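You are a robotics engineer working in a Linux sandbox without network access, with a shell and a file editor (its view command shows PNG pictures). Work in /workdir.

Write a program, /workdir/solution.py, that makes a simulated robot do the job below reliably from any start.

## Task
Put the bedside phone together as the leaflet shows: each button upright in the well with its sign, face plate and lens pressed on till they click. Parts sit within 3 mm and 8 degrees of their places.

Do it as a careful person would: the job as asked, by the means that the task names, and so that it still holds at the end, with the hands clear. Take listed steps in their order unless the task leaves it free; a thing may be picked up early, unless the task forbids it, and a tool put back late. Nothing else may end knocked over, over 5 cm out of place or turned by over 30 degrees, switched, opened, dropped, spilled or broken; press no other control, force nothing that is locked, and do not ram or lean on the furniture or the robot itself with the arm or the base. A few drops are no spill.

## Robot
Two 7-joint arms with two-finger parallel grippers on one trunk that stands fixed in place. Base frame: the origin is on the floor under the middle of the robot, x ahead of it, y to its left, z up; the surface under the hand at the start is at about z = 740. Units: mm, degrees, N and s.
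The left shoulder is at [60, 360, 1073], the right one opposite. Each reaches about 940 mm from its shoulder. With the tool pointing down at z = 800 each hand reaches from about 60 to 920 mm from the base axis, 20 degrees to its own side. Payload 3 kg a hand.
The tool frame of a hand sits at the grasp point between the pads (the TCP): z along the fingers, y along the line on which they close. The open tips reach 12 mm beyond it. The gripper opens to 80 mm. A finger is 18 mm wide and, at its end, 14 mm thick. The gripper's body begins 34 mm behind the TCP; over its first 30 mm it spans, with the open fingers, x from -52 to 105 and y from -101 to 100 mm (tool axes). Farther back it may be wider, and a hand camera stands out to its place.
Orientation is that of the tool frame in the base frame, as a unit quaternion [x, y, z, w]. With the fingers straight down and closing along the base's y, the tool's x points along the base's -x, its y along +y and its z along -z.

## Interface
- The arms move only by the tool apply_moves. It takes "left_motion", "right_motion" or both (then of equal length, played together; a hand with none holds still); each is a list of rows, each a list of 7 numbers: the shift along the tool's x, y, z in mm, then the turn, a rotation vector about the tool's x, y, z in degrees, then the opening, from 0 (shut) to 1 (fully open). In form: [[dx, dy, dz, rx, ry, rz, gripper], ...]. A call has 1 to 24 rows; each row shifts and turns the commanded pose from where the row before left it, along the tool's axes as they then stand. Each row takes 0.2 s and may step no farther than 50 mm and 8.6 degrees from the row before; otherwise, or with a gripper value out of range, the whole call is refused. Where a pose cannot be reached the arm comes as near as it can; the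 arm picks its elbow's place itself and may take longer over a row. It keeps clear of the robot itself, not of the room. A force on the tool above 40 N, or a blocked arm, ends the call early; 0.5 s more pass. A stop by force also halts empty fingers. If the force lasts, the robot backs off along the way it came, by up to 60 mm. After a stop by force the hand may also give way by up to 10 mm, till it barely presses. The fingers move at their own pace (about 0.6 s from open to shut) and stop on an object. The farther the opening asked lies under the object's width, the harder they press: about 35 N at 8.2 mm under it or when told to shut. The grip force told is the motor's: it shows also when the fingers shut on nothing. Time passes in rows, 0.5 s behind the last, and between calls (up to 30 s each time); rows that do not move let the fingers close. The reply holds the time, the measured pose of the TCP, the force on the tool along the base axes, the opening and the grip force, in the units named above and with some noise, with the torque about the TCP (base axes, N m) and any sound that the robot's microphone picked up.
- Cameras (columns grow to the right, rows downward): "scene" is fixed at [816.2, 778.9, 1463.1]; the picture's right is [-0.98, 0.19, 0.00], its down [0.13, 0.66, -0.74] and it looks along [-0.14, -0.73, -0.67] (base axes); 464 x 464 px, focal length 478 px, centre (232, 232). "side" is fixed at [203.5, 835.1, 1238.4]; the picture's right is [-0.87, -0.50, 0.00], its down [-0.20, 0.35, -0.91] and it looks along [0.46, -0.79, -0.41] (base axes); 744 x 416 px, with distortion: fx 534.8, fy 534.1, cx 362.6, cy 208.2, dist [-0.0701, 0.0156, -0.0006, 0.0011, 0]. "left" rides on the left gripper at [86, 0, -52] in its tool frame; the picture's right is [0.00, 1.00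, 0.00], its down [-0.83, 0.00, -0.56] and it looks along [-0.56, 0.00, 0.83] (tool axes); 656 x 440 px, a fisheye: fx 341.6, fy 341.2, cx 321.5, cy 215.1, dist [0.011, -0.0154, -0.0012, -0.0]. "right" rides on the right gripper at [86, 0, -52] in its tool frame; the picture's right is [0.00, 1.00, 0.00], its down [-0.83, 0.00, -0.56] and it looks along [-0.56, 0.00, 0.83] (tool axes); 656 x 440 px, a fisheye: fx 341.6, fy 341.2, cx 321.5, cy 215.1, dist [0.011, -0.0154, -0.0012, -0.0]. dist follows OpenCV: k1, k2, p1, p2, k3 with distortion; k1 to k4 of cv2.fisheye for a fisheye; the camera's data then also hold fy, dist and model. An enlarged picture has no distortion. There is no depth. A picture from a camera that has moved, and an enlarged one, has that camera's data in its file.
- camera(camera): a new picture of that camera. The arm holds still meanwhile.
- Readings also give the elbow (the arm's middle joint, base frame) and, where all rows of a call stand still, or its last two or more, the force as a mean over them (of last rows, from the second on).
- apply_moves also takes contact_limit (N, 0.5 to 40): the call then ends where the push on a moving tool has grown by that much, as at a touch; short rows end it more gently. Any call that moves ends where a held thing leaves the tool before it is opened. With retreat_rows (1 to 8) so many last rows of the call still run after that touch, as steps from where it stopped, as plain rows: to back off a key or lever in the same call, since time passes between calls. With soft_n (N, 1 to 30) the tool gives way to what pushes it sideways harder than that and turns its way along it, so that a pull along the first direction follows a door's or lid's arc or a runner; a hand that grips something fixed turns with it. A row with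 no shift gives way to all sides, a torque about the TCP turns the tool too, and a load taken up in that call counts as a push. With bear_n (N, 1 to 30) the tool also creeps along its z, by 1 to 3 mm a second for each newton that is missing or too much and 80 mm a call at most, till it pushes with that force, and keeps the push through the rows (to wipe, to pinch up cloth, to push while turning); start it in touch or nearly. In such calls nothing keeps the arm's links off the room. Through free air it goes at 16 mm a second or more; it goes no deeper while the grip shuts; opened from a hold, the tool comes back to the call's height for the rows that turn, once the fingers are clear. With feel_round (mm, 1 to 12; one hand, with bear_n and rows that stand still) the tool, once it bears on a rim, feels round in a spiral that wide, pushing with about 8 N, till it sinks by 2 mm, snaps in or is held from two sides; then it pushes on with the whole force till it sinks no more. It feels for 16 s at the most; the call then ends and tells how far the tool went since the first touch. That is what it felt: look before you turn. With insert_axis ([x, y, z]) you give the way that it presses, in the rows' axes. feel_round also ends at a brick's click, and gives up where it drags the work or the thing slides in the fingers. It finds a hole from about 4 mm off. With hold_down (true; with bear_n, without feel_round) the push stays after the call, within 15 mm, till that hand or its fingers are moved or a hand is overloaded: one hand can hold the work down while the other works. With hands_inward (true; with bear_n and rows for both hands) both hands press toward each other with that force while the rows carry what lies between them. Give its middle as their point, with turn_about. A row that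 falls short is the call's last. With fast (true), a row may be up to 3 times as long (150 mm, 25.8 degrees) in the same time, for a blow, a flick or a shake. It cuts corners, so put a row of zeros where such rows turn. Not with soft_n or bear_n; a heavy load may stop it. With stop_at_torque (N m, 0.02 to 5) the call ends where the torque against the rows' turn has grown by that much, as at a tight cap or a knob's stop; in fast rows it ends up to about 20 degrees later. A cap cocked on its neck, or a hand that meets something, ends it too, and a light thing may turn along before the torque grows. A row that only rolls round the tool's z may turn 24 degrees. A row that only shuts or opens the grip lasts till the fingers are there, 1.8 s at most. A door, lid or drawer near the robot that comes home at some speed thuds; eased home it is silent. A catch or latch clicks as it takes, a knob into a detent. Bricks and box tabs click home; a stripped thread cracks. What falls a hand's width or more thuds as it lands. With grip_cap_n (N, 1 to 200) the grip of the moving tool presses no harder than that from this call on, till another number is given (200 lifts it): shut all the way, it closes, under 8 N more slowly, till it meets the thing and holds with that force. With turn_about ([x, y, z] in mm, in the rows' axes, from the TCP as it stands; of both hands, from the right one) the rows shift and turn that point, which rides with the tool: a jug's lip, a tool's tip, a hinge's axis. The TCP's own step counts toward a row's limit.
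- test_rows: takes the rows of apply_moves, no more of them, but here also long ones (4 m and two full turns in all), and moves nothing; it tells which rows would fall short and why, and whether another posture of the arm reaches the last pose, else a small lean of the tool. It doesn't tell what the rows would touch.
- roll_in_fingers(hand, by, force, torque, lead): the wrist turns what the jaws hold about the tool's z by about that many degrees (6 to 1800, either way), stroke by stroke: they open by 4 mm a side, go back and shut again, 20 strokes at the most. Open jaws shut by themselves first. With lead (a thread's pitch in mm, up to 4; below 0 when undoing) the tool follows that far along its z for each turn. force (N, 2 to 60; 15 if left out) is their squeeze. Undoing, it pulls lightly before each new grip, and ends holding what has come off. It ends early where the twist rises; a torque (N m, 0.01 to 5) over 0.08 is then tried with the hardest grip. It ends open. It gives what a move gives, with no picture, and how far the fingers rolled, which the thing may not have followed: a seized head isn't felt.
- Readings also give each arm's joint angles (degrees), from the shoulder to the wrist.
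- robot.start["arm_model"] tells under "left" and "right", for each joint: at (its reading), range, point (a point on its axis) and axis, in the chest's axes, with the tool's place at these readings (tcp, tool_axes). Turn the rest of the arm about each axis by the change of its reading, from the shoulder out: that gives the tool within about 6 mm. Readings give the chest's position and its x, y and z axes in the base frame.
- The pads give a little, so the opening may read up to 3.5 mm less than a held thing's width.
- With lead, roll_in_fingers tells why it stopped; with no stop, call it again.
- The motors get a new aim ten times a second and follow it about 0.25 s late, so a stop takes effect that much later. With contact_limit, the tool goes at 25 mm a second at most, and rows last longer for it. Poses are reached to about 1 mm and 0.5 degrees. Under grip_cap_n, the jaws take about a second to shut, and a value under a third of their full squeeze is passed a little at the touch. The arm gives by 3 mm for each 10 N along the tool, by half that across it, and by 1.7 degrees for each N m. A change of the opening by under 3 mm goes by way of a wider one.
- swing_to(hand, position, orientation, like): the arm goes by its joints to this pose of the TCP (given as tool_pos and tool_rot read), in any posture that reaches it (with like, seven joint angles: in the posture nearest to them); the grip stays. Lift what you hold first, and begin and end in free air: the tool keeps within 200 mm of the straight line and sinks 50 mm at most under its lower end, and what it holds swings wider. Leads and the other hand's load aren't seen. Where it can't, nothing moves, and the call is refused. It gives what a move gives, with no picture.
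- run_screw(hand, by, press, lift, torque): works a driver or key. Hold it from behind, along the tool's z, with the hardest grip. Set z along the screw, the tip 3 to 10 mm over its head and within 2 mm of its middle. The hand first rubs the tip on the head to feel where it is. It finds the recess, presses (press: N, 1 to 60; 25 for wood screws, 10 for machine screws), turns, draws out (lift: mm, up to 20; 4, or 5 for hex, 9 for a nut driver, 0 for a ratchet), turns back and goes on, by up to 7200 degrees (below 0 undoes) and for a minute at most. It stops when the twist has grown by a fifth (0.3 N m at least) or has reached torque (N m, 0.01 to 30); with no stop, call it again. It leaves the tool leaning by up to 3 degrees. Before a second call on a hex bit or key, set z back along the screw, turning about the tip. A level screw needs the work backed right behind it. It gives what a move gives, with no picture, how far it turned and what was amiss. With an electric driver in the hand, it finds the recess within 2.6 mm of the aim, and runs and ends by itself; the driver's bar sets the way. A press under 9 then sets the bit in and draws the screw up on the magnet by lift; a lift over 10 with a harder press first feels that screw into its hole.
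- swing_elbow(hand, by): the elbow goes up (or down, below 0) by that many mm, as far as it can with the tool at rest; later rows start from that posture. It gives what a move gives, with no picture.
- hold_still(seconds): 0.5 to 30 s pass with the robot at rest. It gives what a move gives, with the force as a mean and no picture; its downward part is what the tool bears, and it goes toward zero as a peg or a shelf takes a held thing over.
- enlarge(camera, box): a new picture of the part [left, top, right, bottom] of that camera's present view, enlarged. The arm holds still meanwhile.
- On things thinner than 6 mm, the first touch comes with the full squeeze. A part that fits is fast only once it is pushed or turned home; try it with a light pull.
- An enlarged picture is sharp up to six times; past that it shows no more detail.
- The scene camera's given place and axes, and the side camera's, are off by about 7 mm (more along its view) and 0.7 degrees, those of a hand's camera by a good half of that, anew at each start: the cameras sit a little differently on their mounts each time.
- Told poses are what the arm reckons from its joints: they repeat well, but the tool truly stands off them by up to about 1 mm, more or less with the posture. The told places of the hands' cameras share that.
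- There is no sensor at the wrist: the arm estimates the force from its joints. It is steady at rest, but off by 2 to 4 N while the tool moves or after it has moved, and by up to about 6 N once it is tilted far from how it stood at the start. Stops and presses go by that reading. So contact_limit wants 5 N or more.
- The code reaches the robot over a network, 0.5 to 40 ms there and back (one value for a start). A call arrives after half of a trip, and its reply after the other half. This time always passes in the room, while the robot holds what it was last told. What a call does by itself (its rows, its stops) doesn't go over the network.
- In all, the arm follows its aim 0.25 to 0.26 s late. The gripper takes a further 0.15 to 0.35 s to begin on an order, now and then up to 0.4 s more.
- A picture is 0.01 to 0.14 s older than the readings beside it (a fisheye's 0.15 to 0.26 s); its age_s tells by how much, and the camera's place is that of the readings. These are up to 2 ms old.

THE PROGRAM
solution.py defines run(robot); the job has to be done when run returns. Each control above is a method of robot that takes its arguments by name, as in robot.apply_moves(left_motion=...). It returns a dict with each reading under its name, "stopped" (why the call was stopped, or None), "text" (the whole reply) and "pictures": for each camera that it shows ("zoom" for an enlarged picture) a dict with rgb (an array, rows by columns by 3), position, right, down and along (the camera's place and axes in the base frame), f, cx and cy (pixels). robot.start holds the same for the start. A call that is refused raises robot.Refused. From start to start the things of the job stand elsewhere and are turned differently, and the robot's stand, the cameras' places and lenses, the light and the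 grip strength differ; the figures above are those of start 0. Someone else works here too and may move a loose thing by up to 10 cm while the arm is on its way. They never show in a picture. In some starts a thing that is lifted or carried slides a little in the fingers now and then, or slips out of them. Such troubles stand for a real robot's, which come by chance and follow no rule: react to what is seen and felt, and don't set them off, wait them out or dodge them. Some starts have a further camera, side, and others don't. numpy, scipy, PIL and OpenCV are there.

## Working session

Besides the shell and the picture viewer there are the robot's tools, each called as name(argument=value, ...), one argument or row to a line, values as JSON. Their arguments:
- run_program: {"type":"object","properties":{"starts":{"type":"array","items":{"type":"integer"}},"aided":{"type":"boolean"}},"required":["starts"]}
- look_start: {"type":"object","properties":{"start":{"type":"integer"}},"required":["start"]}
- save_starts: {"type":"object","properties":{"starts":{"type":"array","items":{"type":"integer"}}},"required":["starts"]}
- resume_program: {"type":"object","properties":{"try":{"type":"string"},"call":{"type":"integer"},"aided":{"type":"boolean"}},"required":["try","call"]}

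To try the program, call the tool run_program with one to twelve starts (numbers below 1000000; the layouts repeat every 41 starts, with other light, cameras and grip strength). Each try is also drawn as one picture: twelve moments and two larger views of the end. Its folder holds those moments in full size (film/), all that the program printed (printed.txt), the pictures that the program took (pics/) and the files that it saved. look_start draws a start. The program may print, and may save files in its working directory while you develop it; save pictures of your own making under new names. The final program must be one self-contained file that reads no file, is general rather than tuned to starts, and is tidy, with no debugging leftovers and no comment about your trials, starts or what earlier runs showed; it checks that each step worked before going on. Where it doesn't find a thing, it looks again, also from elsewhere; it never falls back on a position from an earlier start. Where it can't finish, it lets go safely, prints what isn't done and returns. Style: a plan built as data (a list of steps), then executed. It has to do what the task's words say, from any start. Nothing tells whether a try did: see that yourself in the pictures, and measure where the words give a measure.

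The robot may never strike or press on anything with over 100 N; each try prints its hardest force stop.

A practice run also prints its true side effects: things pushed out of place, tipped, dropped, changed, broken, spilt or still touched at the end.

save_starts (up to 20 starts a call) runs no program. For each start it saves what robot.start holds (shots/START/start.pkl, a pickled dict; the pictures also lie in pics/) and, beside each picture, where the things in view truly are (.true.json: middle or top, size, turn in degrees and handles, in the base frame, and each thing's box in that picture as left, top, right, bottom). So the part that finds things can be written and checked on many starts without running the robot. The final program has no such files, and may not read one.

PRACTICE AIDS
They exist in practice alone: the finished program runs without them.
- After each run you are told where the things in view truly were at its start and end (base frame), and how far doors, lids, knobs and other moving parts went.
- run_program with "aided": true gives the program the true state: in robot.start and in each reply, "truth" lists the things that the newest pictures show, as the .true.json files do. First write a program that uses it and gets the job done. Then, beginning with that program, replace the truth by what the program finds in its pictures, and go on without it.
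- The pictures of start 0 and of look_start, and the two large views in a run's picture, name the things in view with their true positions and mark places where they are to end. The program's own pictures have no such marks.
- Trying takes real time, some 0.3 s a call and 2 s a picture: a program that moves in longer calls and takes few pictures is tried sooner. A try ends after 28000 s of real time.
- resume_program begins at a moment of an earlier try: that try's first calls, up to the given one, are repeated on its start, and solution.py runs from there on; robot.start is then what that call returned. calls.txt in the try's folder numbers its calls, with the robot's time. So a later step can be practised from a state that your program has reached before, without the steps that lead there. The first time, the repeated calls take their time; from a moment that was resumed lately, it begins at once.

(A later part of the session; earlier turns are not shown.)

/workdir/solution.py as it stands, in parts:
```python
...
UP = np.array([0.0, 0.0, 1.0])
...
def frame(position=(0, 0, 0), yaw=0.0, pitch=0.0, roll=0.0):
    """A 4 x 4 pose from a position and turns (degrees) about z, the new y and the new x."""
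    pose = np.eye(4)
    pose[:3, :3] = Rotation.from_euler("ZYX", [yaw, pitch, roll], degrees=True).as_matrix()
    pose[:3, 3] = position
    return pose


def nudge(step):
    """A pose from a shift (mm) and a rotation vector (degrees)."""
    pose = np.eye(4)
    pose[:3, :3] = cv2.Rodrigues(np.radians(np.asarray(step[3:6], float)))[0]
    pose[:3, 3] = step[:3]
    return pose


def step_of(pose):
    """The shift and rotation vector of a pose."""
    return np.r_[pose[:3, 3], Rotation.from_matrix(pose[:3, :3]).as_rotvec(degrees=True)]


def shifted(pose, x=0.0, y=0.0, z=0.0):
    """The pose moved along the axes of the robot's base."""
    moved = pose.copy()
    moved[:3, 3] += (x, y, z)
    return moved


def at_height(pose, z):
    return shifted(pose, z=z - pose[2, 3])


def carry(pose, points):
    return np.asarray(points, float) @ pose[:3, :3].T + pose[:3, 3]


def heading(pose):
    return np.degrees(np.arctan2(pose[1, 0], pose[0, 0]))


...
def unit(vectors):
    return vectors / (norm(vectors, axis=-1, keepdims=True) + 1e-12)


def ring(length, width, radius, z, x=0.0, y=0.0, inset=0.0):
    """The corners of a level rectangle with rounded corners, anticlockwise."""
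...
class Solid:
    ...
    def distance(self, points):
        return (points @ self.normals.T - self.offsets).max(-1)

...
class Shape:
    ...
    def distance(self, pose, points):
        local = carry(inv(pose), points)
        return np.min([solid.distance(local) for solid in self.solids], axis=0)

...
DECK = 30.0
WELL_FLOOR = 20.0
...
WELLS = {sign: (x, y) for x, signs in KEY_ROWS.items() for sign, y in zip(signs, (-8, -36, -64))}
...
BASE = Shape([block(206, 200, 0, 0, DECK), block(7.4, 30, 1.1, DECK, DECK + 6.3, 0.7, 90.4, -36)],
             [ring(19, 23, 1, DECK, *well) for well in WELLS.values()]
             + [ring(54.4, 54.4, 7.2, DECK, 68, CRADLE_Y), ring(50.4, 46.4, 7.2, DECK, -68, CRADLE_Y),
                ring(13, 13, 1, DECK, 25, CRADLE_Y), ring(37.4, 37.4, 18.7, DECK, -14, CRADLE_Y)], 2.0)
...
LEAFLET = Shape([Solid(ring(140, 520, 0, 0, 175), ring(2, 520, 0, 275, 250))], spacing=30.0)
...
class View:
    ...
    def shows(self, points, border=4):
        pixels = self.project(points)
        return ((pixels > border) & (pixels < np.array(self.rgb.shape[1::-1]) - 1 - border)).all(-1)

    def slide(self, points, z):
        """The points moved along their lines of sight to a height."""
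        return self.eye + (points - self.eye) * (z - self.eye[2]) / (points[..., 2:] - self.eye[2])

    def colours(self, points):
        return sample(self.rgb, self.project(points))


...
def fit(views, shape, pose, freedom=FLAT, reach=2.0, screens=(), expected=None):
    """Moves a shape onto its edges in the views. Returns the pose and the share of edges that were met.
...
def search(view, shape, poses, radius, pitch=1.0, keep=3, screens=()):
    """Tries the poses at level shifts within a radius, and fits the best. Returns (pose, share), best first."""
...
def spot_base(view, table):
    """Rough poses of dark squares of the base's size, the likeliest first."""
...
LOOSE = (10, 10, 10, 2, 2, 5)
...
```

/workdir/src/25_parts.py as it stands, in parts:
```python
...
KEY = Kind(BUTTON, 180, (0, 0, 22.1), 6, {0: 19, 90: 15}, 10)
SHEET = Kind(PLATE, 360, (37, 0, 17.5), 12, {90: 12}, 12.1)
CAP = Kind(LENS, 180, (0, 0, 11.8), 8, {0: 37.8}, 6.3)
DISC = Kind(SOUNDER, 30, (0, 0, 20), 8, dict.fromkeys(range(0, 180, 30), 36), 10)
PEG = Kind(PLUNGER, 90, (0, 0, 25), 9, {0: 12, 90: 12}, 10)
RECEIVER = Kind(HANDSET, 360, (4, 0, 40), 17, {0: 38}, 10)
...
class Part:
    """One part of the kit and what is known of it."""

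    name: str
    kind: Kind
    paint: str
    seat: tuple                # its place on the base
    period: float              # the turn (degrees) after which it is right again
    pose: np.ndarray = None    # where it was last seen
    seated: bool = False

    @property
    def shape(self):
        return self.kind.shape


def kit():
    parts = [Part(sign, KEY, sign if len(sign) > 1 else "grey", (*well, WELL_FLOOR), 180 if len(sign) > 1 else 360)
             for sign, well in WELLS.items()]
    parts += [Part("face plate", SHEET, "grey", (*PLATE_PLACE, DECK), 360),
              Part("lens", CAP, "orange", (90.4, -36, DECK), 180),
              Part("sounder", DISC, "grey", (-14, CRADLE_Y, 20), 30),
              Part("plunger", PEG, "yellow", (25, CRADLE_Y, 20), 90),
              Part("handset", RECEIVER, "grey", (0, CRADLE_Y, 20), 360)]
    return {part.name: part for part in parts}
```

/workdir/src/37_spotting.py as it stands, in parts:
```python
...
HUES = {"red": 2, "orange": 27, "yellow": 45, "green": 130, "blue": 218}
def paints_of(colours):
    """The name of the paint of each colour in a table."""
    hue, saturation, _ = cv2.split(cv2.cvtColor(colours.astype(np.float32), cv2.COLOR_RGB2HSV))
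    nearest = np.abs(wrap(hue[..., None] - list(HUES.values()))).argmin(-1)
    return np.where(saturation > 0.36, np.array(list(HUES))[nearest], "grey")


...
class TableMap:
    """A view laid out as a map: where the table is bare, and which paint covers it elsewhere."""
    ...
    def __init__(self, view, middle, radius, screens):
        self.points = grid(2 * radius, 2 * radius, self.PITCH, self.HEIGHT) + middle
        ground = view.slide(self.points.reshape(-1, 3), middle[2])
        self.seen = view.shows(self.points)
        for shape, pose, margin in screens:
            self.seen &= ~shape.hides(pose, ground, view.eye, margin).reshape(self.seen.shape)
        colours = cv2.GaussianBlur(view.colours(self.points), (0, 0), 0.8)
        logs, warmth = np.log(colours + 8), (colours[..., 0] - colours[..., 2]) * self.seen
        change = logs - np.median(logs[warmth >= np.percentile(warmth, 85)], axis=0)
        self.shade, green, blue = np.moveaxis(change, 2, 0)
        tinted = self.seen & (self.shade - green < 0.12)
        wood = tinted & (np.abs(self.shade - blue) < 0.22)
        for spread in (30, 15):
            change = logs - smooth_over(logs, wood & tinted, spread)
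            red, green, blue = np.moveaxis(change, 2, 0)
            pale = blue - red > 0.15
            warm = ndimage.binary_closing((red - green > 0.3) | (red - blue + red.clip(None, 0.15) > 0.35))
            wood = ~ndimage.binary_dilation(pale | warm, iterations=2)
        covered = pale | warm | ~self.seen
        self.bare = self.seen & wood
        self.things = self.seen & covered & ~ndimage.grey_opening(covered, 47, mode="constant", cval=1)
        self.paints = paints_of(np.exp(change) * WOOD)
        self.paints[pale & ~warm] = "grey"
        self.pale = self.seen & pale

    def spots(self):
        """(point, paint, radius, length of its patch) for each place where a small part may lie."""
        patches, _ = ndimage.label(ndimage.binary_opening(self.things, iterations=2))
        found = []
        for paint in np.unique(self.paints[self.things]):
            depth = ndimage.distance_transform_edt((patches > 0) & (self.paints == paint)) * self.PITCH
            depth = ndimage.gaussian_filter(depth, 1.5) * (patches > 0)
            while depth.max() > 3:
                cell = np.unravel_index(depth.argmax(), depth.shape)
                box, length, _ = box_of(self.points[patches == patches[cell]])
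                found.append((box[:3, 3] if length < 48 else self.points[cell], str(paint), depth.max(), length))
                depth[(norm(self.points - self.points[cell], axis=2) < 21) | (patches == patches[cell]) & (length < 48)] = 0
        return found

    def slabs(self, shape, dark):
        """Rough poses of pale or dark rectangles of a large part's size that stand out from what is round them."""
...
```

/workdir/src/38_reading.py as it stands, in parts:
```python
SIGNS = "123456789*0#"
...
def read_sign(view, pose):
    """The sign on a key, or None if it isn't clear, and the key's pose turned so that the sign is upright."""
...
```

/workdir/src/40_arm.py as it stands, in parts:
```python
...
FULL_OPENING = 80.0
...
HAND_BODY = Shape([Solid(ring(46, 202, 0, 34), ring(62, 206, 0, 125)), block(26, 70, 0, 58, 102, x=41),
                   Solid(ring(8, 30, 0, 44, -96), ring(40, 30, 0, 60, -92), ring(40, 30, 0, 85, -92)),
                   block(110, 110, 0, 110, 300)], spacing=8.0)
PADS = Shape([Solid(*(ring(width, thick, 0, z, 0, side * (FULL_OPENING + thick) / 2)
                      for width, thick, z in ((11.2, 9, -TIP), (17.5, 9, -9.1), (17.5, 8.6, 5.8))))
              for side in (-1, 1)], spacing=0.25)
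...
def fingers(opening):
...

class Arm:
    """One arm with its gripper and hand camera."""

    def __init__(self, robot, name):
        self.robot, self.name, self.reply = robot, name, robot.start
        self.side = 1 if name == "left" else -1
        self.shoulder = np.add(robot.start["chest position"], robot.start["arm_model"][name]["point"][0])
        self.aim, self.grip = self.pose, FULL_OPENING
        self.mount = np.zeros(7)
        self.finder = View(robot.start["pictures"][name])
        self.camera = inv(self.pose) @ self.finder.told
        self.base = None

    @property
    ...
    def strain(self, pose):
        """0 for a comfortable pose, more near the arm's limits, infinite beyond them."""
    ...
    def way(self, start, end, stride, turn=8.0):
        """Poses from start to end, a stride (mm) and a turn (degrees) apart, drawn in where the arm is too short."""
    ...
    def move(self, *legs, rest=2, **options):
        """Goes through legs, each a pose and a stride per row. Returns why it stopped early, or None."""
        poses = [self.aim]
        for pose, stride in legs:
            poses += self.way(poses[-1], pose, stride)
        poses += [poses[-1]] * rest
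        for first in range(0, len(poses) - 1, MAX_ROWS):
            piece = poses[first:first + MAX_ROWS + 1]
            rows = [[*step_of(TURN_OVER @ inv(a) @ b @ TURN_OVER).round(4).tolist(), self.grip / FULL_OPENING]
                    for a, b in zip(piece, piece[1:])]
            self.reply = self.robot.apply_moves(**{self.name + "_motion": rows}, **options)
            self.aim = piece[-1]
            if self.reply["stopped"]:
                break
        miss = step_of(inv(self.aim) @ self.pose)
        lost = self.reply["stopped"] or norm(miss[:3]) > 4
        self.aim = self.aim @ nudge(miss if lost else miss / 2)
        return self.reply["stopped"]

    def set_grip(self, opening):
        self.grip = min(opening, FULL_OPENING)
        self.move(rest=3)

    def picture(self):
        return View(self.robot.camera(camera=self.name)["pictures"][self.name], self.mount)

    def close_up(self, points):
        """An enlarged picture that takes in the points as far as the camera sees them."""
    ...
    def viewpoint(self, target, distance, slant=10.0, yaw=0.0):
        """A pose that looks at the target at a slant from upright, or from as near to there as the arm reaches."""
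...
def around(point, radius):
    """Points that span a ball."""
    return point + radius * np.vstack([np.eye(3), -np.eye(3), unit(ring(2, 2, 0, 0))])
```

```bash
cd /workdir && sed -i '/read_sign.last/d' src/38_reading.py && cat >> src/38_reading.py <<'E'
def paint_shares(view, shape, pose):
    """For each paint, how much of a part it covers."""
    points = np.stack([shape.middle + scale * (shape.points[::3] - shape.middle) for scale in (0.5, 0.7, 0.85)])
    paints = paints_of(view.colours(carry(pose, points)))
    return {paint: np.mean(paints == paint) for paint in HUES}


def name_of(view, kind, pose):
    """Which part a fitted shape is, or None if that isn't clear, and its pose."""
    shares = paint_shares(view, kind.shape, pose)
    if kind is KEY:
        paint = max(("red", "green", "blue"), key=shares.get)
        return (paint, pose) if shares[paint] > 0.3 else read_sign(view, pose)
    if kind in (CAP, PEG) and shares["orange"] + shares["yellow"] < 0.25:
        return None, pose
    return {CAP: "lens", PEG: "plunger", DISC: "sounder", SHEET: "face plate", RECEIVER: "handset"}[kind], pose


def small_part_at(view, point, support, screens):
    """The kind and pose of the small part that stands at a point, or None."""
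    found = []
    for kind in (KEY, CAP, DISC, PEG):
        poses = [frame((*point[:2], support), yaw) for yaw in np.arange(0, kind.period, 7.5)]
        found += [(share, kind, pose) for pose, share in search(view, kind.shape, poses, 12, screens=screens)]
        if kind is KEY and found and found[0][0] > 0.6:
            break
    share, kind, pose = max(found, key=lambda item: item[0], default=(0, None, None))
    return (kind, pose) if share > 0.5 else None


def large_part_at(view, kind, rough, radius, screens):
    """The pose of a large part near a rough one, the share of its edges met, and that share when turned round."""
    turns = np.arange(-radius, radius + 1, 6) / 2
    found = [pair for end in (0, 180) for pair in
             search(view, kind.shape, [rough @ frame(yaw=end + turn) for turn in turns], radius, 2, 1, screens)]
    found = sorted(found, key=lambda pair: -pair[1]) + 2 * [(rough, 0.0)]
    return *found[0], found[1][1]


E
python - <<'E'
s=open('src/25_parts.py').read()
s=s.replace('''    paint: str\n''','').replace('''Part(sign, KEY, sign if len(sign) > 1 else "grey", (*well, WELL_FLOOR), 180 if len(sign) > 1 else 360)
             for sign, well in WELLS.items()]''','''Part(sign, KEY, (*well, WELL_FLOOR), 360 if sign.isdigit() else 180) for sign, well in WELLS.items()]''')
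for c in('grey','orange','yellow'): s=s.replace(f' "{c}",','')
s=s.replace('''    seated: bool = False
''','''    lost_at: np.ndarray = None
    seated: bool = False
''')
s=s.replace('''        return self.kind.shape
''','''        return self.kind.shape

    def lose(self, point):
        self.pose, self.lost_at, self.seated = None, point, False
''')
open('src/25_parts.py','w').write(s)
E
cat > src/50_bench.py <<'E'
# ---------------------------------------------------------------- the bench

class Setback(Exception):
    """Something didn't go as meant; the step may be tried again."""


TABLE_GUESS = 740.0
TILES = ((-130, 0), (-130, 320), (90, 320), (-130, -320), (90, -320))
ANGLES = ((420, 10, 0), (380, 28, -35), (400, 20, 50))
CALIBRATION_ANGLES = ((300, 20, 0), (260, 25, -100), (260, 0, -175), (210, 45, -20))


class Bench:
    """What is known of the table and the things on it, and the ways to move over it and look at it."""

    def __init__(self, robot):
        self.arms = [Arm(robot, name) for name in ("left", "right")]
        self.parts = kit()
        self.base = None
        self.maps = []
        self.clutter = np.zeros((0, 3))
        self.unnamed = []

    def place_of(self, part, base):
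        return base @ frame(part.seat) if part.seated else part.pose

    def bodies(self, base, but=None):
        """(shape, pose) of the base and of all parts whose places are known."""
        parts = [part for part in self.parts.values() if part is not but and part.pose is not None]
        return [(BASE, base)] + [(part.shape, self.place_of(part, base)) for part in parts] + self.unnamed

    def screens(self, arm, but=None):
        """What may hide edges from an arm's camera, the base last."""
        hand = [(fingers(round(arm.opening)), arm.pose, 1.0)]
        bodies = self.bodies(arm.base, but)
        return hand + [(shape, pose, 1.0) for shape, pose in bodies[1:]] + [(BASE, arm.base, -0.3)]

    def clearance(self, arm, shape, pose, but=None):
        """About how far a shape stays from the table and from all that stands on it."""
        points = carry(pose, shape.points)
        gaps = [points[:, 2].min() - arm.base[2, 3], LEAFLET.distance(arm.base, points).min()]
        for other, place in self.bodies(arm.base, but):
            if shape.distance(pose, carry(place, other.middle)) < norm(other.size) / 2 + 10:
                gaps += [other.distance(place, points).min(), shape.distance(pose, carry(place, other.corners)).min()]
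        return min(gaps)

    # ---- moving

    def park(self, arm):
        if not arm.parked:
            self.travel(arm, frame((380, arm.side * 520, 1080)), alone=False)
            arm.parked = True

    def travel(self, arm, goal, load=None, alone=True):
        """Takes a hand up, over all things and round the leaflet to a goal. load: the points of what it holds."""
        if alone:
            self.park(self.arms[arm is self.arms[0]])
        arm.parked = False
        points = np.vstack([HAND_BODY.points[::3], fingers(80).corners] + ([] if load is None else [load]))
        floor = (TABLE_GUESS if self.base is None else self.base[2, 3]) + (75 if load is None else 56)
        ends = [shifted(pose, z=max(0, floor - carry(pose, points)[:, 2].min())) for pose in (arm.aim, goal)]
        stops = ends
        for limit in (60, 0, -60, -120) if self.base is not None else ():
            path = [pose for a, b in zip(stops, stops[1:]) for pose in arm.way(a, b, 30)]
            gaps = [LEAFLET.distance(self.base, carry(pose, points)).min() for pose in ends + path]
            if min(gaps) >= min(15, gaps[0] - 2, gaps[1] - 2):
                break
            stops = [ends[0], *(shifted(end, x=min(0, self.base[0, 3] + limit - end[0, 3])) for end in ends), ends[1]]
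        pace = 44 if load is None else 25
        trouble = arm.move((stops[0], pace / 2), *((stop, pace) for stop in stops[1:]), (goal, pace / 2))
        if trouble or norm((arm.pose - goal)[:3, 3]) > 10:
            raise Setback(trouble or f"the {arm.name} hand didn't get where it was sent")

    def look_from(self, arms, target, distance, slant, yaw):
        """Takes the camera that is best placed to look at a target. Returns its arm."""
        for arm in sorted(arms, key=lambda arm: norm(target - arm.shoulder) + 150 * arm.parked):
            pose = arm.viewpoint(target, distance, slant, yaw * arm.side)
            if pose is not None and LEAFLET.distance(self.base, carry(pose, HAND_POINTS)).min() > 15:
                arm.grip = FULL_OPENING
                self.travel(arm, pose)
                return arm
        return None

    # ---- getting to know the base and the cameras

    def find_base(self):
        for arm, place, pitch in ((self.arms[0], (520, 80, 1110), 5), (self.arms[1], (500, -80, 1150), 0),
                                  (self.arms[0], (420, 200, 1200), 5)):
            self.travel(arm, frame(place, 0, pitch))
            for rough in spot_base(arm.picture(), TABLE_GUESS):
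                base, share = find_base(arm.close_up(carry(rough, ring(280, 280, 0, DECK))), rough, 35)
                if share > 0.55:
                    self.base = frame(base[:3, 3], heading(base))
                    return
        raise Setback("the base wasn't found")

    def calibrate(self, name):
        """Finds how a hand's camera is mounted, from the base seen from several sides and from the hand's own pads."""
        arm, = (arm for arm in self.arms if arm.name == name)
        sightings, base = [], self.base
        for angle in CALIBRATION_ANGLES:
            if self.look_from([arm], carry(base, (0, 0, DECK)), *angle):
                view = arm.close_up(carry(base, ring(240, 240, 0, DECK)))
                seen, share = find_base(view, base, 12 if sightings else 25)
                if share > 0.5:
                    arm.mount, base = calibrate(sightings := sightings + [(view, seen)])
                    sightings = [(view, fit([view], BASE, base, LOOSE, 1.5)[0]) for view, _ in sightings]
        if len(sightings) < 2:
            raise Setback(f"the {name} camera doesn't see the base")
        self.travel(arm, base @ frame((-130, 0, 150)))
        view = arm.close_up(carry(arm.pose, 1.15 * PADS.corners))
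        pads, share = fit([view], PADS, arm.pose, (5, 5, 5, 1, 0, 1), 3.0)
        arm.mount, arm.base = calibrate(sightings, [(view, PADS, pads, arm.pose)] if share > 0.3 else [])
        self.base = arm.base

    # ---- finding the parts

    def note(self, view, kind, pose):
        """Enters a fitted shape as the part that it is. Returns that part, or None."""
        name, pose = name_of(view, kind, pose)
        self.unnamed = [(shape, other) for shape, other in self.unnamed if norm((other - pose)[:3, 3]) > 15]
        if name is None or self.parts[name].seated:
            self.unnamed.append((kind.shape, pose))
            return None
        self.parts[name].pose = pose
        return self.parts[name]

    def missing(self):
        return [part for part in self.parts.values() if part.pose is None]

    def scan(self, middle, angle, thorough):
        """Looks at the table round a point and enters the parts that it finds there."""
        arm = self.look_from(self.arms, middle, *angle)
        if arm is None:
            return
        table = arm.base[2, 3]
        view = arm.close_up(middle + ring(380, 400, 60, 0) * angle[0] / 420)
        screens = [(BASE, arm.base, 3), (fingers(80), arm.pose, 3)]
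        chart = TableMap(view, np.r_[middle[:2], table], 250, screens)
        for part in self.missing():
            for rough in chart.slabs(part.shape, part.kind is RECEIVER) if part.kind in (SHEET, RECEIVER) else ():
                rough = frame((*view.slide(rough[:3, 3], table + part.shape.middle[2])[:2], table), heading(rough))
                rough, share, _ = large_part_at(view, part.kind, rough, 24, screens)
                if share > 0.33 and part.pose is None:
                    close = arm.close_up(carry(rough, 1.25 * part.shape.corners))
                    pose, share, reverse = large_part_at(close, part.kind, rough, 24, screens)
                    if share > max(0.42, reverse + 0.06) and close.shows(carry(pose, part.shape.corners)).all():
                        part.pose = pose
        for point, _, radius, length in sorted(chart.spots(), key=lambda spot: spot[3]):
            known = any(part.shape.distance(part.pose, view.slide(point, table + 0.5 * part.shape.size[2])) < 8
                        for part in self.parts.values() if part.pose is not None)
            likely = radius > 4 and length < 48
            if self.missing() and not known and (likely or thorough) and view.shows(around(point, 15)).all():
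                close = arm.close_up(around(point, 40))
                if found := small_part_at(close, point, table, screens):
                    self.note(close, *found)
        self.maps.append(chart)

    def survey(self):
        """Looks over the whole table, from other sides too while parts are missing."""
        for turn, angle in enumerate(ANGLES):
            for _, pose in list(self.unnamed):
                if self.missing():
                    self.scan(pose[:3, 3], (260, *angle[1:]), False)
            for tile in TILES:
                if self.missing():
                    self.scan(carry(self.base, (*tile, 0)), angle, turn == 2)


E
cat > src/55_planning.py <<'E'
# ---------------------------------------------------------------- choosing grips

PITCHES = (0, -10, 10, -20, 20, 30, 38, 46, 54)
PAD_MIDDLE = np.array([0, 0, -3.0])
HOVER = 55.0
REGRIP_COST = 1.0


@dataclass(eq=False)
class Grip:
    """A way for one arm to hold a part."""

    arm: Arm
    hand: np.ndarray   # the hand's pose in the part's frame
    width: float
    cost: float


def grips_on(kind, arms):
    """All ways to hold an upright part from above."""
    for arm, (yaw, width), flip, pitch in itertools.product(arms, kind.widths.items(), (0, 180), PITCHES):
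        hand = frame(kind.handle, yaw + flip, pitch) @ frame(-PAD_MIDDLE)
        sink = carry(hand, PADS.corners)[:, 2].min() - (kind.handle[2] - kind.depth)
        yield Grip(arm, shifted(hand, z=-sink), width, 0.5 * (pitch / 45) ** 2 + 0.1 * arm.parked)


def hover_over(hand):
    return hand @ frame((0, 0, HOVER))


def effort(bench, part, grip, pose, seat=False):
    """How awkward it is to take or leave a part at a pose with a grip; infinite where it can't be done."""
    arm, hand = grip.arm, pose @ grip.hand
    if seat and part.kind is KEY:
        hand = shifted(hand, z=KEY.depth + 2)
    cost = max(arm.strain(hand), arm.strain(hover_over(hand)))
    if np.isinf(cost) or arm.side * hand[1, 3] < -220:
        return np.inf
    tips = bench.clearance(arm, fingers(round(grip.width + (8 if seat else 12))), hand, part)
    body = min(bench.clearance(arm, HAND_BODY, pose, part) for pose in (hand, hover_over(hand)))
    if tips < 1 or body < 4:
        return np.inf
    return cost + 0.5 * max(0, 1 - body / 12)


def free_spots(bench, part):
    """A few places on the table, near the base, where a part can be set down and taken again."""
    radius = norm(part.shape.size[:2]) / 2
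    spots = []
    for x, y in itertools.product(range(-240, 41, 15), range(-300, 301, 15)):
        point = carry(bench.base, (x, y, 0))
        room = min(shape.distance(pose, point + 2 * UP) for shape, pose in bench.bodies(bench.base, part)) - radius
        if room > 15 and any(chart.holds(point, radius + 20) for chart in bench.maps):
            spots.append((min(room, 60) - 0.1 * abs(point[1]) - 0.05 * abs(x + 170), point))
    chosen = []
    for _, point in sorted(spots, key=lambda spot: -spot[0]):
        if all(norm(point - other) > 70 for other in chosen):
            chosen.append(point)
    return chosen[:4]


def choose_move(bench, part):
    """The grip for a part and where to take it, in the base's frame: its seat, or a place to take it anew."""
    grips = list(grips_on(part.kind, bench.arms))
    picks = np.array([grip.cost + effort(bench, part, grip, part.pose) for grip in grips])
    seats = [frame(part.seat, yaw) for yaw in range(0, 360, part.period)]
    puts = np.array([[effort(bench, part, grip, bench.base @ seat, True) for grip in grips] for seat in seats])
    best = (picks + puts.min(0)).argmin()
    moves = [((picks + puts.min(0))[best], grips[best], seats[puts[:, best].argmin()])]
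    onward = puts.min(0) + [grip.cost for grip in grips]
    if moves[0][0] > picks.min() + onward.min() + REGRIP_COST:
        for spot, yaw in itertools.product(free_spots(bench, part), range(0, part.period, 45)):
            pose = frame(spot, yaw)
            stay = np.array([effort(bench, part, grip, pose) if min(pick, rest) < np.inf else np.inf
                             for grip, pick, rest in zip(grips, picks, onward)])
            cost = (picks + stay).min() + (stay + onward).min() + REGRIP_COST
            moves.append((cost, grips[(picks + stay).argmin()], inv(bench.base) @ pose))
    cost, grip, target = min(moves, key=lambda move: move[0])
    if np.isinf(cost):
        raise Setback("no hand can take it there")
    return grip, target


E
cat > src/60_hands.py <<'E'
# ---------------------------------------------------------------- handling parts

SQUEEZE = 8.5
IN_HAND = (4, 1, 4, 0.3, 8, 0.3)
IN_SEAT = (0.3, 0.3, 6, 1, 1, 2)


def span_of(shape, pose, margin):
    """Points that take in a shape and a margin round it."""
    return carry(pose, shape.corners + margin * unit(shape.corners - shape.middle))


def pick(bench, part, grip):
    """Takes a part up. Returns its pose in the hand."""
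    arm = grip.arm
    arm.grip = grip.width + 12
    bench.travel(arm, hover_over(part.pose @ grip.hand))
    view = arm.close_up(span_of(part.shape, part.pose, 22))
    poses = [frame(part.pose[:3, 3], turn) @ frame(-part.pose[:3, 3]) @ part.pose for turn in (-3, -1.5, 0, 1.5, 3)]
    found = search(view, part.shape, [at_height(pose, arm.base[2, 3]) for pose in poses], 8, keep=2, screens=bench.screens(arm, part))
    LOG("pick", part, arm, view, found[0] if found else None, part.pose)
    if not found or found[0][1] < 0.4 or name_of(view, part.kind, found[0][0])[0] not in (part.name, None):
        part.lose(part.pose[:3, 3])
        raise Setback("it isn't where it was")
    part.pose = found[0][0]
    hand = part.pose @ grip.hand
    arm.move((hand @ frame((0, 0, 28)), 12), rest=1)
    if arm.move((hand, 4.5), contact_limit=10):
        part.lose(part.pose[:3, 3])
        raise Setback("the fingers met something on their way down")
    arm.set_grip(grip.width - SQUEEZE)
    held = inv(arm.pose) @ part.pose
    LOG("grip", arm.opening, grip.width, step_of(held @ grip.hand))
    check_hold(part, grip)
    slip = step_of(held @ grip.hand) * (1, 0, 1, 0, 1, 0)
    part.lose(part.pose[:3, 3])
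    return nudge(slip) @ inv(grip.hand)


def check_hold(part, grip):
    if not -4.5 < grip.arm.opening - grip.width < 4:
        part.lose(grip.arm.pose[:3, 3])
        raise Setback("it isn't between the fingers")


def sight(bench, part, grip, held, target):
    """Looks at a held part over its target. Returns its pose in the hand and the base's pose."""
    arm = grip.arm
    check_hold(part, grip)
    points = np.vstack([span_of(part.shape, arm.pose @ held, 8), carry(arm.base @ target, ring(90, 90, 30, 10))])
    view = arm.close_up(points)
    screens = bench.screens(arm, part)
    pose, share = fit([view], part.shape, arm.pose @ held, IN_HAND, 2.5, screens[:1])
    LOG("held", part, arm, view, (pose, share), arm.pose @ held)
    base, base_share = fit([view], BASE, arm.base, (2, 2, 2, 0.2, 0.2, 1), 2.0, screens[:-1] + [(part.shape, pose, 1.0)])
    LOG("base", part, arm, view, (base, base_share), arm.base, target)
    return inv(arm.pose) @ pose, base if base_share > 0.45 else arm.base


def put(bench, part, grip, held, target):
    """Takes a held part to a target, given in the base's frame, and lets go of it there."""
    arm, seat = grip.arm, target[2, 3] > 5
    rise = max(part.kind.entry + 4, DECK + 17 - target[2, 3]) if seat else 30
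    bench.travel(arm, shifted(arm.base @ target, z=rise) @ inv(held), carry(held, part.shape.corners))
    held, base = sight(bench, part, grip, held, target)
    hand = (base if seat else arm.base) @ target @ inv(held)
    short = next(z for z in np.arange(0, 30, 0.5)
                 if bench.clearance(arm, fingers(round(grip.width + 6)), shifted(arm.base @ target @ inv(held), z=z)) > 0.6)
    gate = (part.kind.entry if seat else 0) + 2.5
    arm.move((shifted(hand, z=rise), 5), (shifted(hand, z=gate), 6), rest=3)
    LOG("gate", short, step_of(inv(shifted(hand, z=gate)) @ arm.pose), arm.force)
    trouble = arm.move((shifted(hand, z=gate - 0.5), 1), (shifted(hand, z=short), 1.2), rest=3, contact_limit=12)
    LOG("down", bool(trouble), (arm.pose - hand)[:3, 3], arm.force)
    arm.set_grip(grip.width + 8)
    arm.move((shifted(arm.aim, z=10), 4), (hover_over(shifted(arm.aim, z=10)), 15))
    return base


def check_seat(bench, arm, part, target):
    view = arm.close_up(np.vstack([span_of(part.shape, arm.base @ target, 10), carry(arm.base @ target, ring(90, 90, 30, 10))]))
    screens = bench.screens(arm, part)
    base, base_share = fit([view], BASE, arm.base, (2, 2, 2, 0.2, 0.2, 1), 2.0, screens[:-1] + [(part.shape, arm.base @ target, 2.0)])
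    pose, share = fit([view], part.shape, base @ target, IN_SEAT, 2.5, screens)
    LOG("seat", part, arm, view, (pose, share), base @ target)
    part.pose, part.seated = pose, target[2, 3] > 5


def seat_part(bench, name):
    part = bench.parts[name]
    while not part.seated:
        if part.pose is None:
            bench.survey()
        if part.pose is None:
            raise Setback("it wasn't found")
        grip, target = choose_move(bench, part)
        LOG("move", name, grip, target)
        held = pick(bench, part, grip)
        put(bench, part, grip, held, target)
        check_seat(bench, grip.arm, part, target)


E
python - <<'E'
s=open('src/40_arm.py').read()
s=s.replace("        self.base = None\n","        self.base, self.parked = None, False\n")
s=s.replace('''

class Arm:''','''

HAND_POINTS = np.vstack([HAND_BODY.points[::3], fingers(80).corners])


class Arm:''')
s=s.replace("        for pose, stride in legs:\n            poses += self.way(poses[-1], pose, stride)\n","        for pose, stride in legs:\n            poses += [] if np.allclose(pose, poses[-1]) else self.way(poses[-1], pose, stride)\n")
open('src/40_arm.py','w').write(s)
s=open('src/50_bench.py').read()
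s=s.replace("np.vstack([HAND_BODY.points[::3], fingers(80).corners] + ([] if load is None else [load]))","HAND_POINTS if load is None else np.vstack([HAND_POINTS, load])")
open('src/50_bench.py','w').write(s)
s=open('src/37_spotting.py').read()
s=s.replace('''    def spots(self):''','''    def holds(self, point, radius):
        """Whether the table reaches all round a point."""
        rim = point + radius * unit(ring(2, 2, 1, 0))
        cells = np.round((self.points[0, 0] - rim)[:, :2] / self.PITCH).astype(int)
        return 0 <= cells.min() and cells.max() < len(self.points) and self.table[tuple(cells.T)].all()

    def spots(self):''')
s=s.replace("        self.bare = self.seen & wood\n","        self.bare = self.seen & wood\n        self.table = ndimage.binary_fill_holes(self.bare & (self.shade > -0.9))\n")
open('src/37_spotting.py','w').write(s)
E
cat > dev/w_log.py <<'E'
import pickle,time,os
_P=[];_L=[]
def _f(a,n=1): return '['+' '.join(f'{x:.{n}f}' for x in np.ravel(a))+']'
def _pic(v): return dict(rgb=v.rgb.astype(np.uint8),f=v.told_focal[0],fy=v.told_focal[1],cx=v.centre[0],cy=v.centre[1],position=v.told[:3,3],right=v.told[:3,0],down=v.told[:3,1],along=v.told[:3,2],dist=v.fisheye,model=None if v.fisheye is None else 'fisheye')
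def _say(s):
    with open('log.txt','a') as f: f.write(s)
_N=[0]
def LOG(tag,*a):
    if tag in('pick','held','seat','base'):
        part,arm,view,found,exp=a[:5]
        if found is None: return _say(f' {tag}:none')
        T=a[5] if tag=='base' else np.eye(4)
        _P.append((tag,part.name,_pic(view) if tag!='base' else None,arm.mount,found[0],arm.pose,arm.opening,exp))
        _say(f' {tag}#{len(_P)-1} {found[1]:.2f}{_f(step_of(inv(exp@T)@found[0]@T))}')
    elif tag=='move':
        e=Rotation.from_matrix((a[2]@a[1].hand)[:3,:3]).as_euler('ZYX',degrees=True)
        _say(f'\n{a[0]} @{_N[0]} {a[1].arm.name[0]} {_f(e[:2],0)} w{a[1].width}'+('' if a[2][2,3]>5 else f' STAGE{_f(a[2][:2,3],0)}'))
    else: _say(f' {tag} '+' '.join(_f(x) if isinstance(x,np.ndarray) else f'{x:.2f}' if isinstance(x,float) else str(x) for x in a))
class _Spy:
    def __init__(s,r): s.r=r;s.start=r.start;s.Refused=r.Refused
    def __getattr__(s,k):
        def call(**kw):
            _N[0]+=1;out=getattr(s.r,k)(**kw)
            extra={x:out[x] for x in out if x not in s.start and out[x] and 'mean' not in x}
            if extra: _say(f' <<{_N[0]} {extra}>>')
            if out.get('stopped') and 'as much as was asked' not in out['stopped']: _say(f' <<{_N[0]} {out["stopped"]}>>')
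            return out
        return call
E
cat > dev/t1.py <<'E'
def run(robot):
    b=Bench(_Spy(robot))
    try:
        b.find_base();b.calibrate('left');b.calibrate('right');b.survey()
        _say(f'missing {[p.name for p in b.missing()]}')
        for n in ['red','green','blue',*SIGNS,'face plate']:
            for k in range(3):
                try: seat_part(b,n);break
                except Setback as e: _say(f' !!{e}')
    finally:
        pickle.dump((_P,{a.name:(a.mount,a.base) for a in b.arms},{n:(p.pose,p.seated) for n,p in b.parts.items()}),open('log.pkl','wb'))
E
cat src/*.py dev/w_log.py dev/t1.py > solution.py; python -c "import solution"
```

```text
(no output)
```

run_program(
  starts=[1],
)

```text
start 1: the program ran to its end; ended at 535 s after 334 calls; force stops 0; side effects: none; picture: runs/010_start1/film.png
truly, at the start (base frame, mm): one button middle [523.0, -199.0, 751.0], turned 26.0 degrees; two button middle [616.0, -290.0, 751.0], turned -46.0 degrees; three button middle [815.0, -274.0, 751.0], turned 54.0 degrees; four button middle [510.0, -111.0, 751.0], turned 74.0 degrees; five button middle [583.0, -80.0, 751.0], turned 161.0 degrees; six button middle [495.0, -256.0, 751.0], turned 53.0 degrees; seven button middle [466.0, -207.0, 751.0], turned -148.0 degrees; eight button middle [452.0, -41.0, 751.0], turned 153.0 degrees; nine button middle [670.0, -237.0, 751.0], turned 16.0 degrees; star button middle [664.0, -183.0, 751.0], turned -11.0 degrees; zero button middle [425.0, -101.0, 751.0], turned 50.0 degrees; hash button middle [431.0, -252.0, 751.0], turned -136.0 degrees; red service button middle [445.0, 171.0, 751.0], turned -7.0 degrees; green service button middle [648.0, -125.0, 751.0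], turned -59.0 degrees; blue service button middle [564.0, -293.0, 751.0], turned -123.0 degrees; hook plunger middle [488.0, 178.0, 752.0], turned 161.0 degrees
truly, at the end (base frame, mm): one button middle [623.0, 63.0, 771.0], turned -90.0 degrees; two button middle [623.0, 34.0, 771.0], turned -90.0 degrees; three button middle [623.0, 7.0, 771.0], turned -90.0 degrees; four button middle [599.0, 62.0, 771.0], turned -90.0 degrees; five button middle [599.0, 34.0, 771.0], turned -90.0 degrees; six button middle [599.0, 7.0, 771.0], turned -89.0 degrees; seven button middle [575.0, 63.0, 771.0], turned -90.0 degrees; eight button middle [575.0, 35.0, 771.0], turned -91.0 degrees; nine button middle [575.0, 7.0, 771.0], turned -89.0 degrees; star button middle [551.0, 62.0, 771.0], turned 90.0 degrees; zero button middle [551.0, 35.0, 771.0], turned -90.0 degrees; hash button middle [551.0, 6.0, 771.0], turned -90.0 degrees; red service button middle [683.0, 62.0, 771.0], turned -90.0 degrees; green service button middle [683.0, 35.0, 771.0], turned -90.0 degrees; blue service button middle [683.0, 6.0, 771.0], turned 90.0 degrees; hook plunger middle [488.0, 178.0, 752.0], turned 161.0 degrees
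```

```bash
cd /workdir && cut -c1-420 runs/010_start1/log.txt | sed 's/-0\.0/0/g;s/0\.0/0/g' | sed -n '1,5p;9,10p;16,20p'
```

```text
 <<1 {"right joints allow a turn about the tool's z of": [200, -240]}>> <<2 {"left joints allow a turn about the tool's z of": [230, -80]}>> <<5 {"left joints allow a turn about the tool's z of": [270, -90]}>> <<7 {"left joints allow a turn about the tool's z of": [170, -200]}>> <<9 {"left joints allow a turn about the tool's z of": [110, -230]}>> <<11 {"left joints allow a turn about the tool's z
red @113 r [0 0] w19 <<114 {"left joints allow a turn about the tool's z of": [240, -200]}>> <<115 {"right joints allow a turn about the tool's z of": [180, -210]}>> pick#0 0.82[0.3 -0.2 0 0 0 -0.3] <<117 {"right joints allow a turn about the tool's z of": [180, -210]}>> <<118 {"right joints allow a turn about the tool's z of": [180, -210]}>> <<119 {"right joints allow a turn about the tool's z 
green @126 r [0 0] w19 <<127 {"right joints allow a turn about the tool's z of": [160, -230]}>> pick#4 0.83[0.6 0 0 0 0 -0.2] <<129 {"right joints allow a turn about the tool's z of": [160, -230]}>> <<130 {"right joints allow a turn about the tool's z of": [160, -230]}>> <<131 {"right joints allow a turn about the tool's z of": [160, -230]}>> grip 11.00 19 [-0.3 -0.7 0 0 -0.1 0.3] !!it 
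green @145 r [0 0] w19 <<146 {"right joints allow a turn about the tool's z of": [170, -230]}>> pick#5 0.84[0.1 -0.5 0 0 0 -0.1] <<148 {"right joints allow a turn about the tool's z of": [170, -230]}>> <<149 {"right joints allow a turn about the tool's z of": [170, -230]}>> <<150 {"right joints allow a turn about the tool's z of": [170, -230]}>> grip 18.00 19 [0.5 0.1 0.1 0 0 0.1] <<151 {"ri
blue @157 r [0 -10] w19 <<158 {"right joints allow a turn about the tool's z of": [300, -100]}>> pick#9 0.90[0.2 0.2 0 0 0 -0.1] <<160 {"right joints allow a turn about the tool's z of": [300, -100]}>> <<161 {"right joints allow a turn about the tool's z of": [300, -110]}>> <<162 {"right joints allow a turn about the tool's z of": [300, -110]}>> grip 18.00 19 [0.1 0.4 -0.6 -0.2 -0.2 -0.2] <<163 
3 @208 r [180 0] w19 <<209 {"right joints allow a turn about the tool's z of": [190, -210]}>> pick#25 0.88[-0.3 0.1 -0.2 0 0 0] <<211 {"right joints allow a turn about the tool's z of": [190, -210]}>> <<212 {"right joints allow a turn about the tool's z of": [190, -210]}>> <<213 {"right joints allow a turn about the tool's z of": [190, -210]}>> grip 18.00 19 [0.3 -0.3 -0.1 -0.2 0.1 -0.1] <<214
4 @220 r [0 -10] w19 <<221 {"right joints allow a turn about the tool's z of": [300, -110]}>> pick#29 0.88[0.2 -0.1 0 0 0 -0.3] <<223 {"right joints allow a turn about the tool's z of": [300, -110]}>> <<224 {"right joints allow a turn about the tool's z of": [300, -110]}>> <<225 {"right joints allow a turn about the tool's z of": [300, -110]}>> grip 18.00 19 [-0.2 0.2 0.1 0.1 -0.1 0.1] <<226 {"r
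* @294 r [90 0] w15 <<295 {"right joints allow a turn about the tool's z of": [130, -270]}>> pick#53 0.79[0.5 0.2 0 0 0 0.1] <<297 {"right joints allow a turn about the tool's z of": [130, -270]}>> <<298 {"right joints allow a turn about the tool's z of": [130, -270]}>> <<299 {"right joints allow a turn about the tool's z of": [130, -270]}>> grip 14.00 15 [0 -0.1 0.7 0 -0.3 -0.2] <<300 {"ri
0 @306 l [0 0] w19 <<307 {"right joints allow a turn about the tool's z of": [200, -240]}>> <<308 {"left joints allow a turn about the tool's z of": [70, -300]}>> <<309 {"left joints allow a turn about the tool's z of": [80, -320]}>> pick#57 0.82[-0.2 1.1 -1.3 0 0 -0.1] <<311 {"left joints allow a turn about the tool's z of": [80, -330]}>> <<312 {"left joints allow a turn about the tool's z of": [
# @321 r [90 10] w15 <<322 {"left joints allow a turn about the tool's z of": [240, -200]}>> <<323 {"right joints allow a turn about the tool's z of": [190, -190]}>> pick#61 0.82[0.1 -0.1 0 0 0 -0.1] <<325 {"right joints allow a turn about the tool's z of": [190, -190]}>> <<326 {"right joints allow a turn about the tool's z of": [190, -230]}>> <<327 {"right joints allow a turn about the tool's z
```

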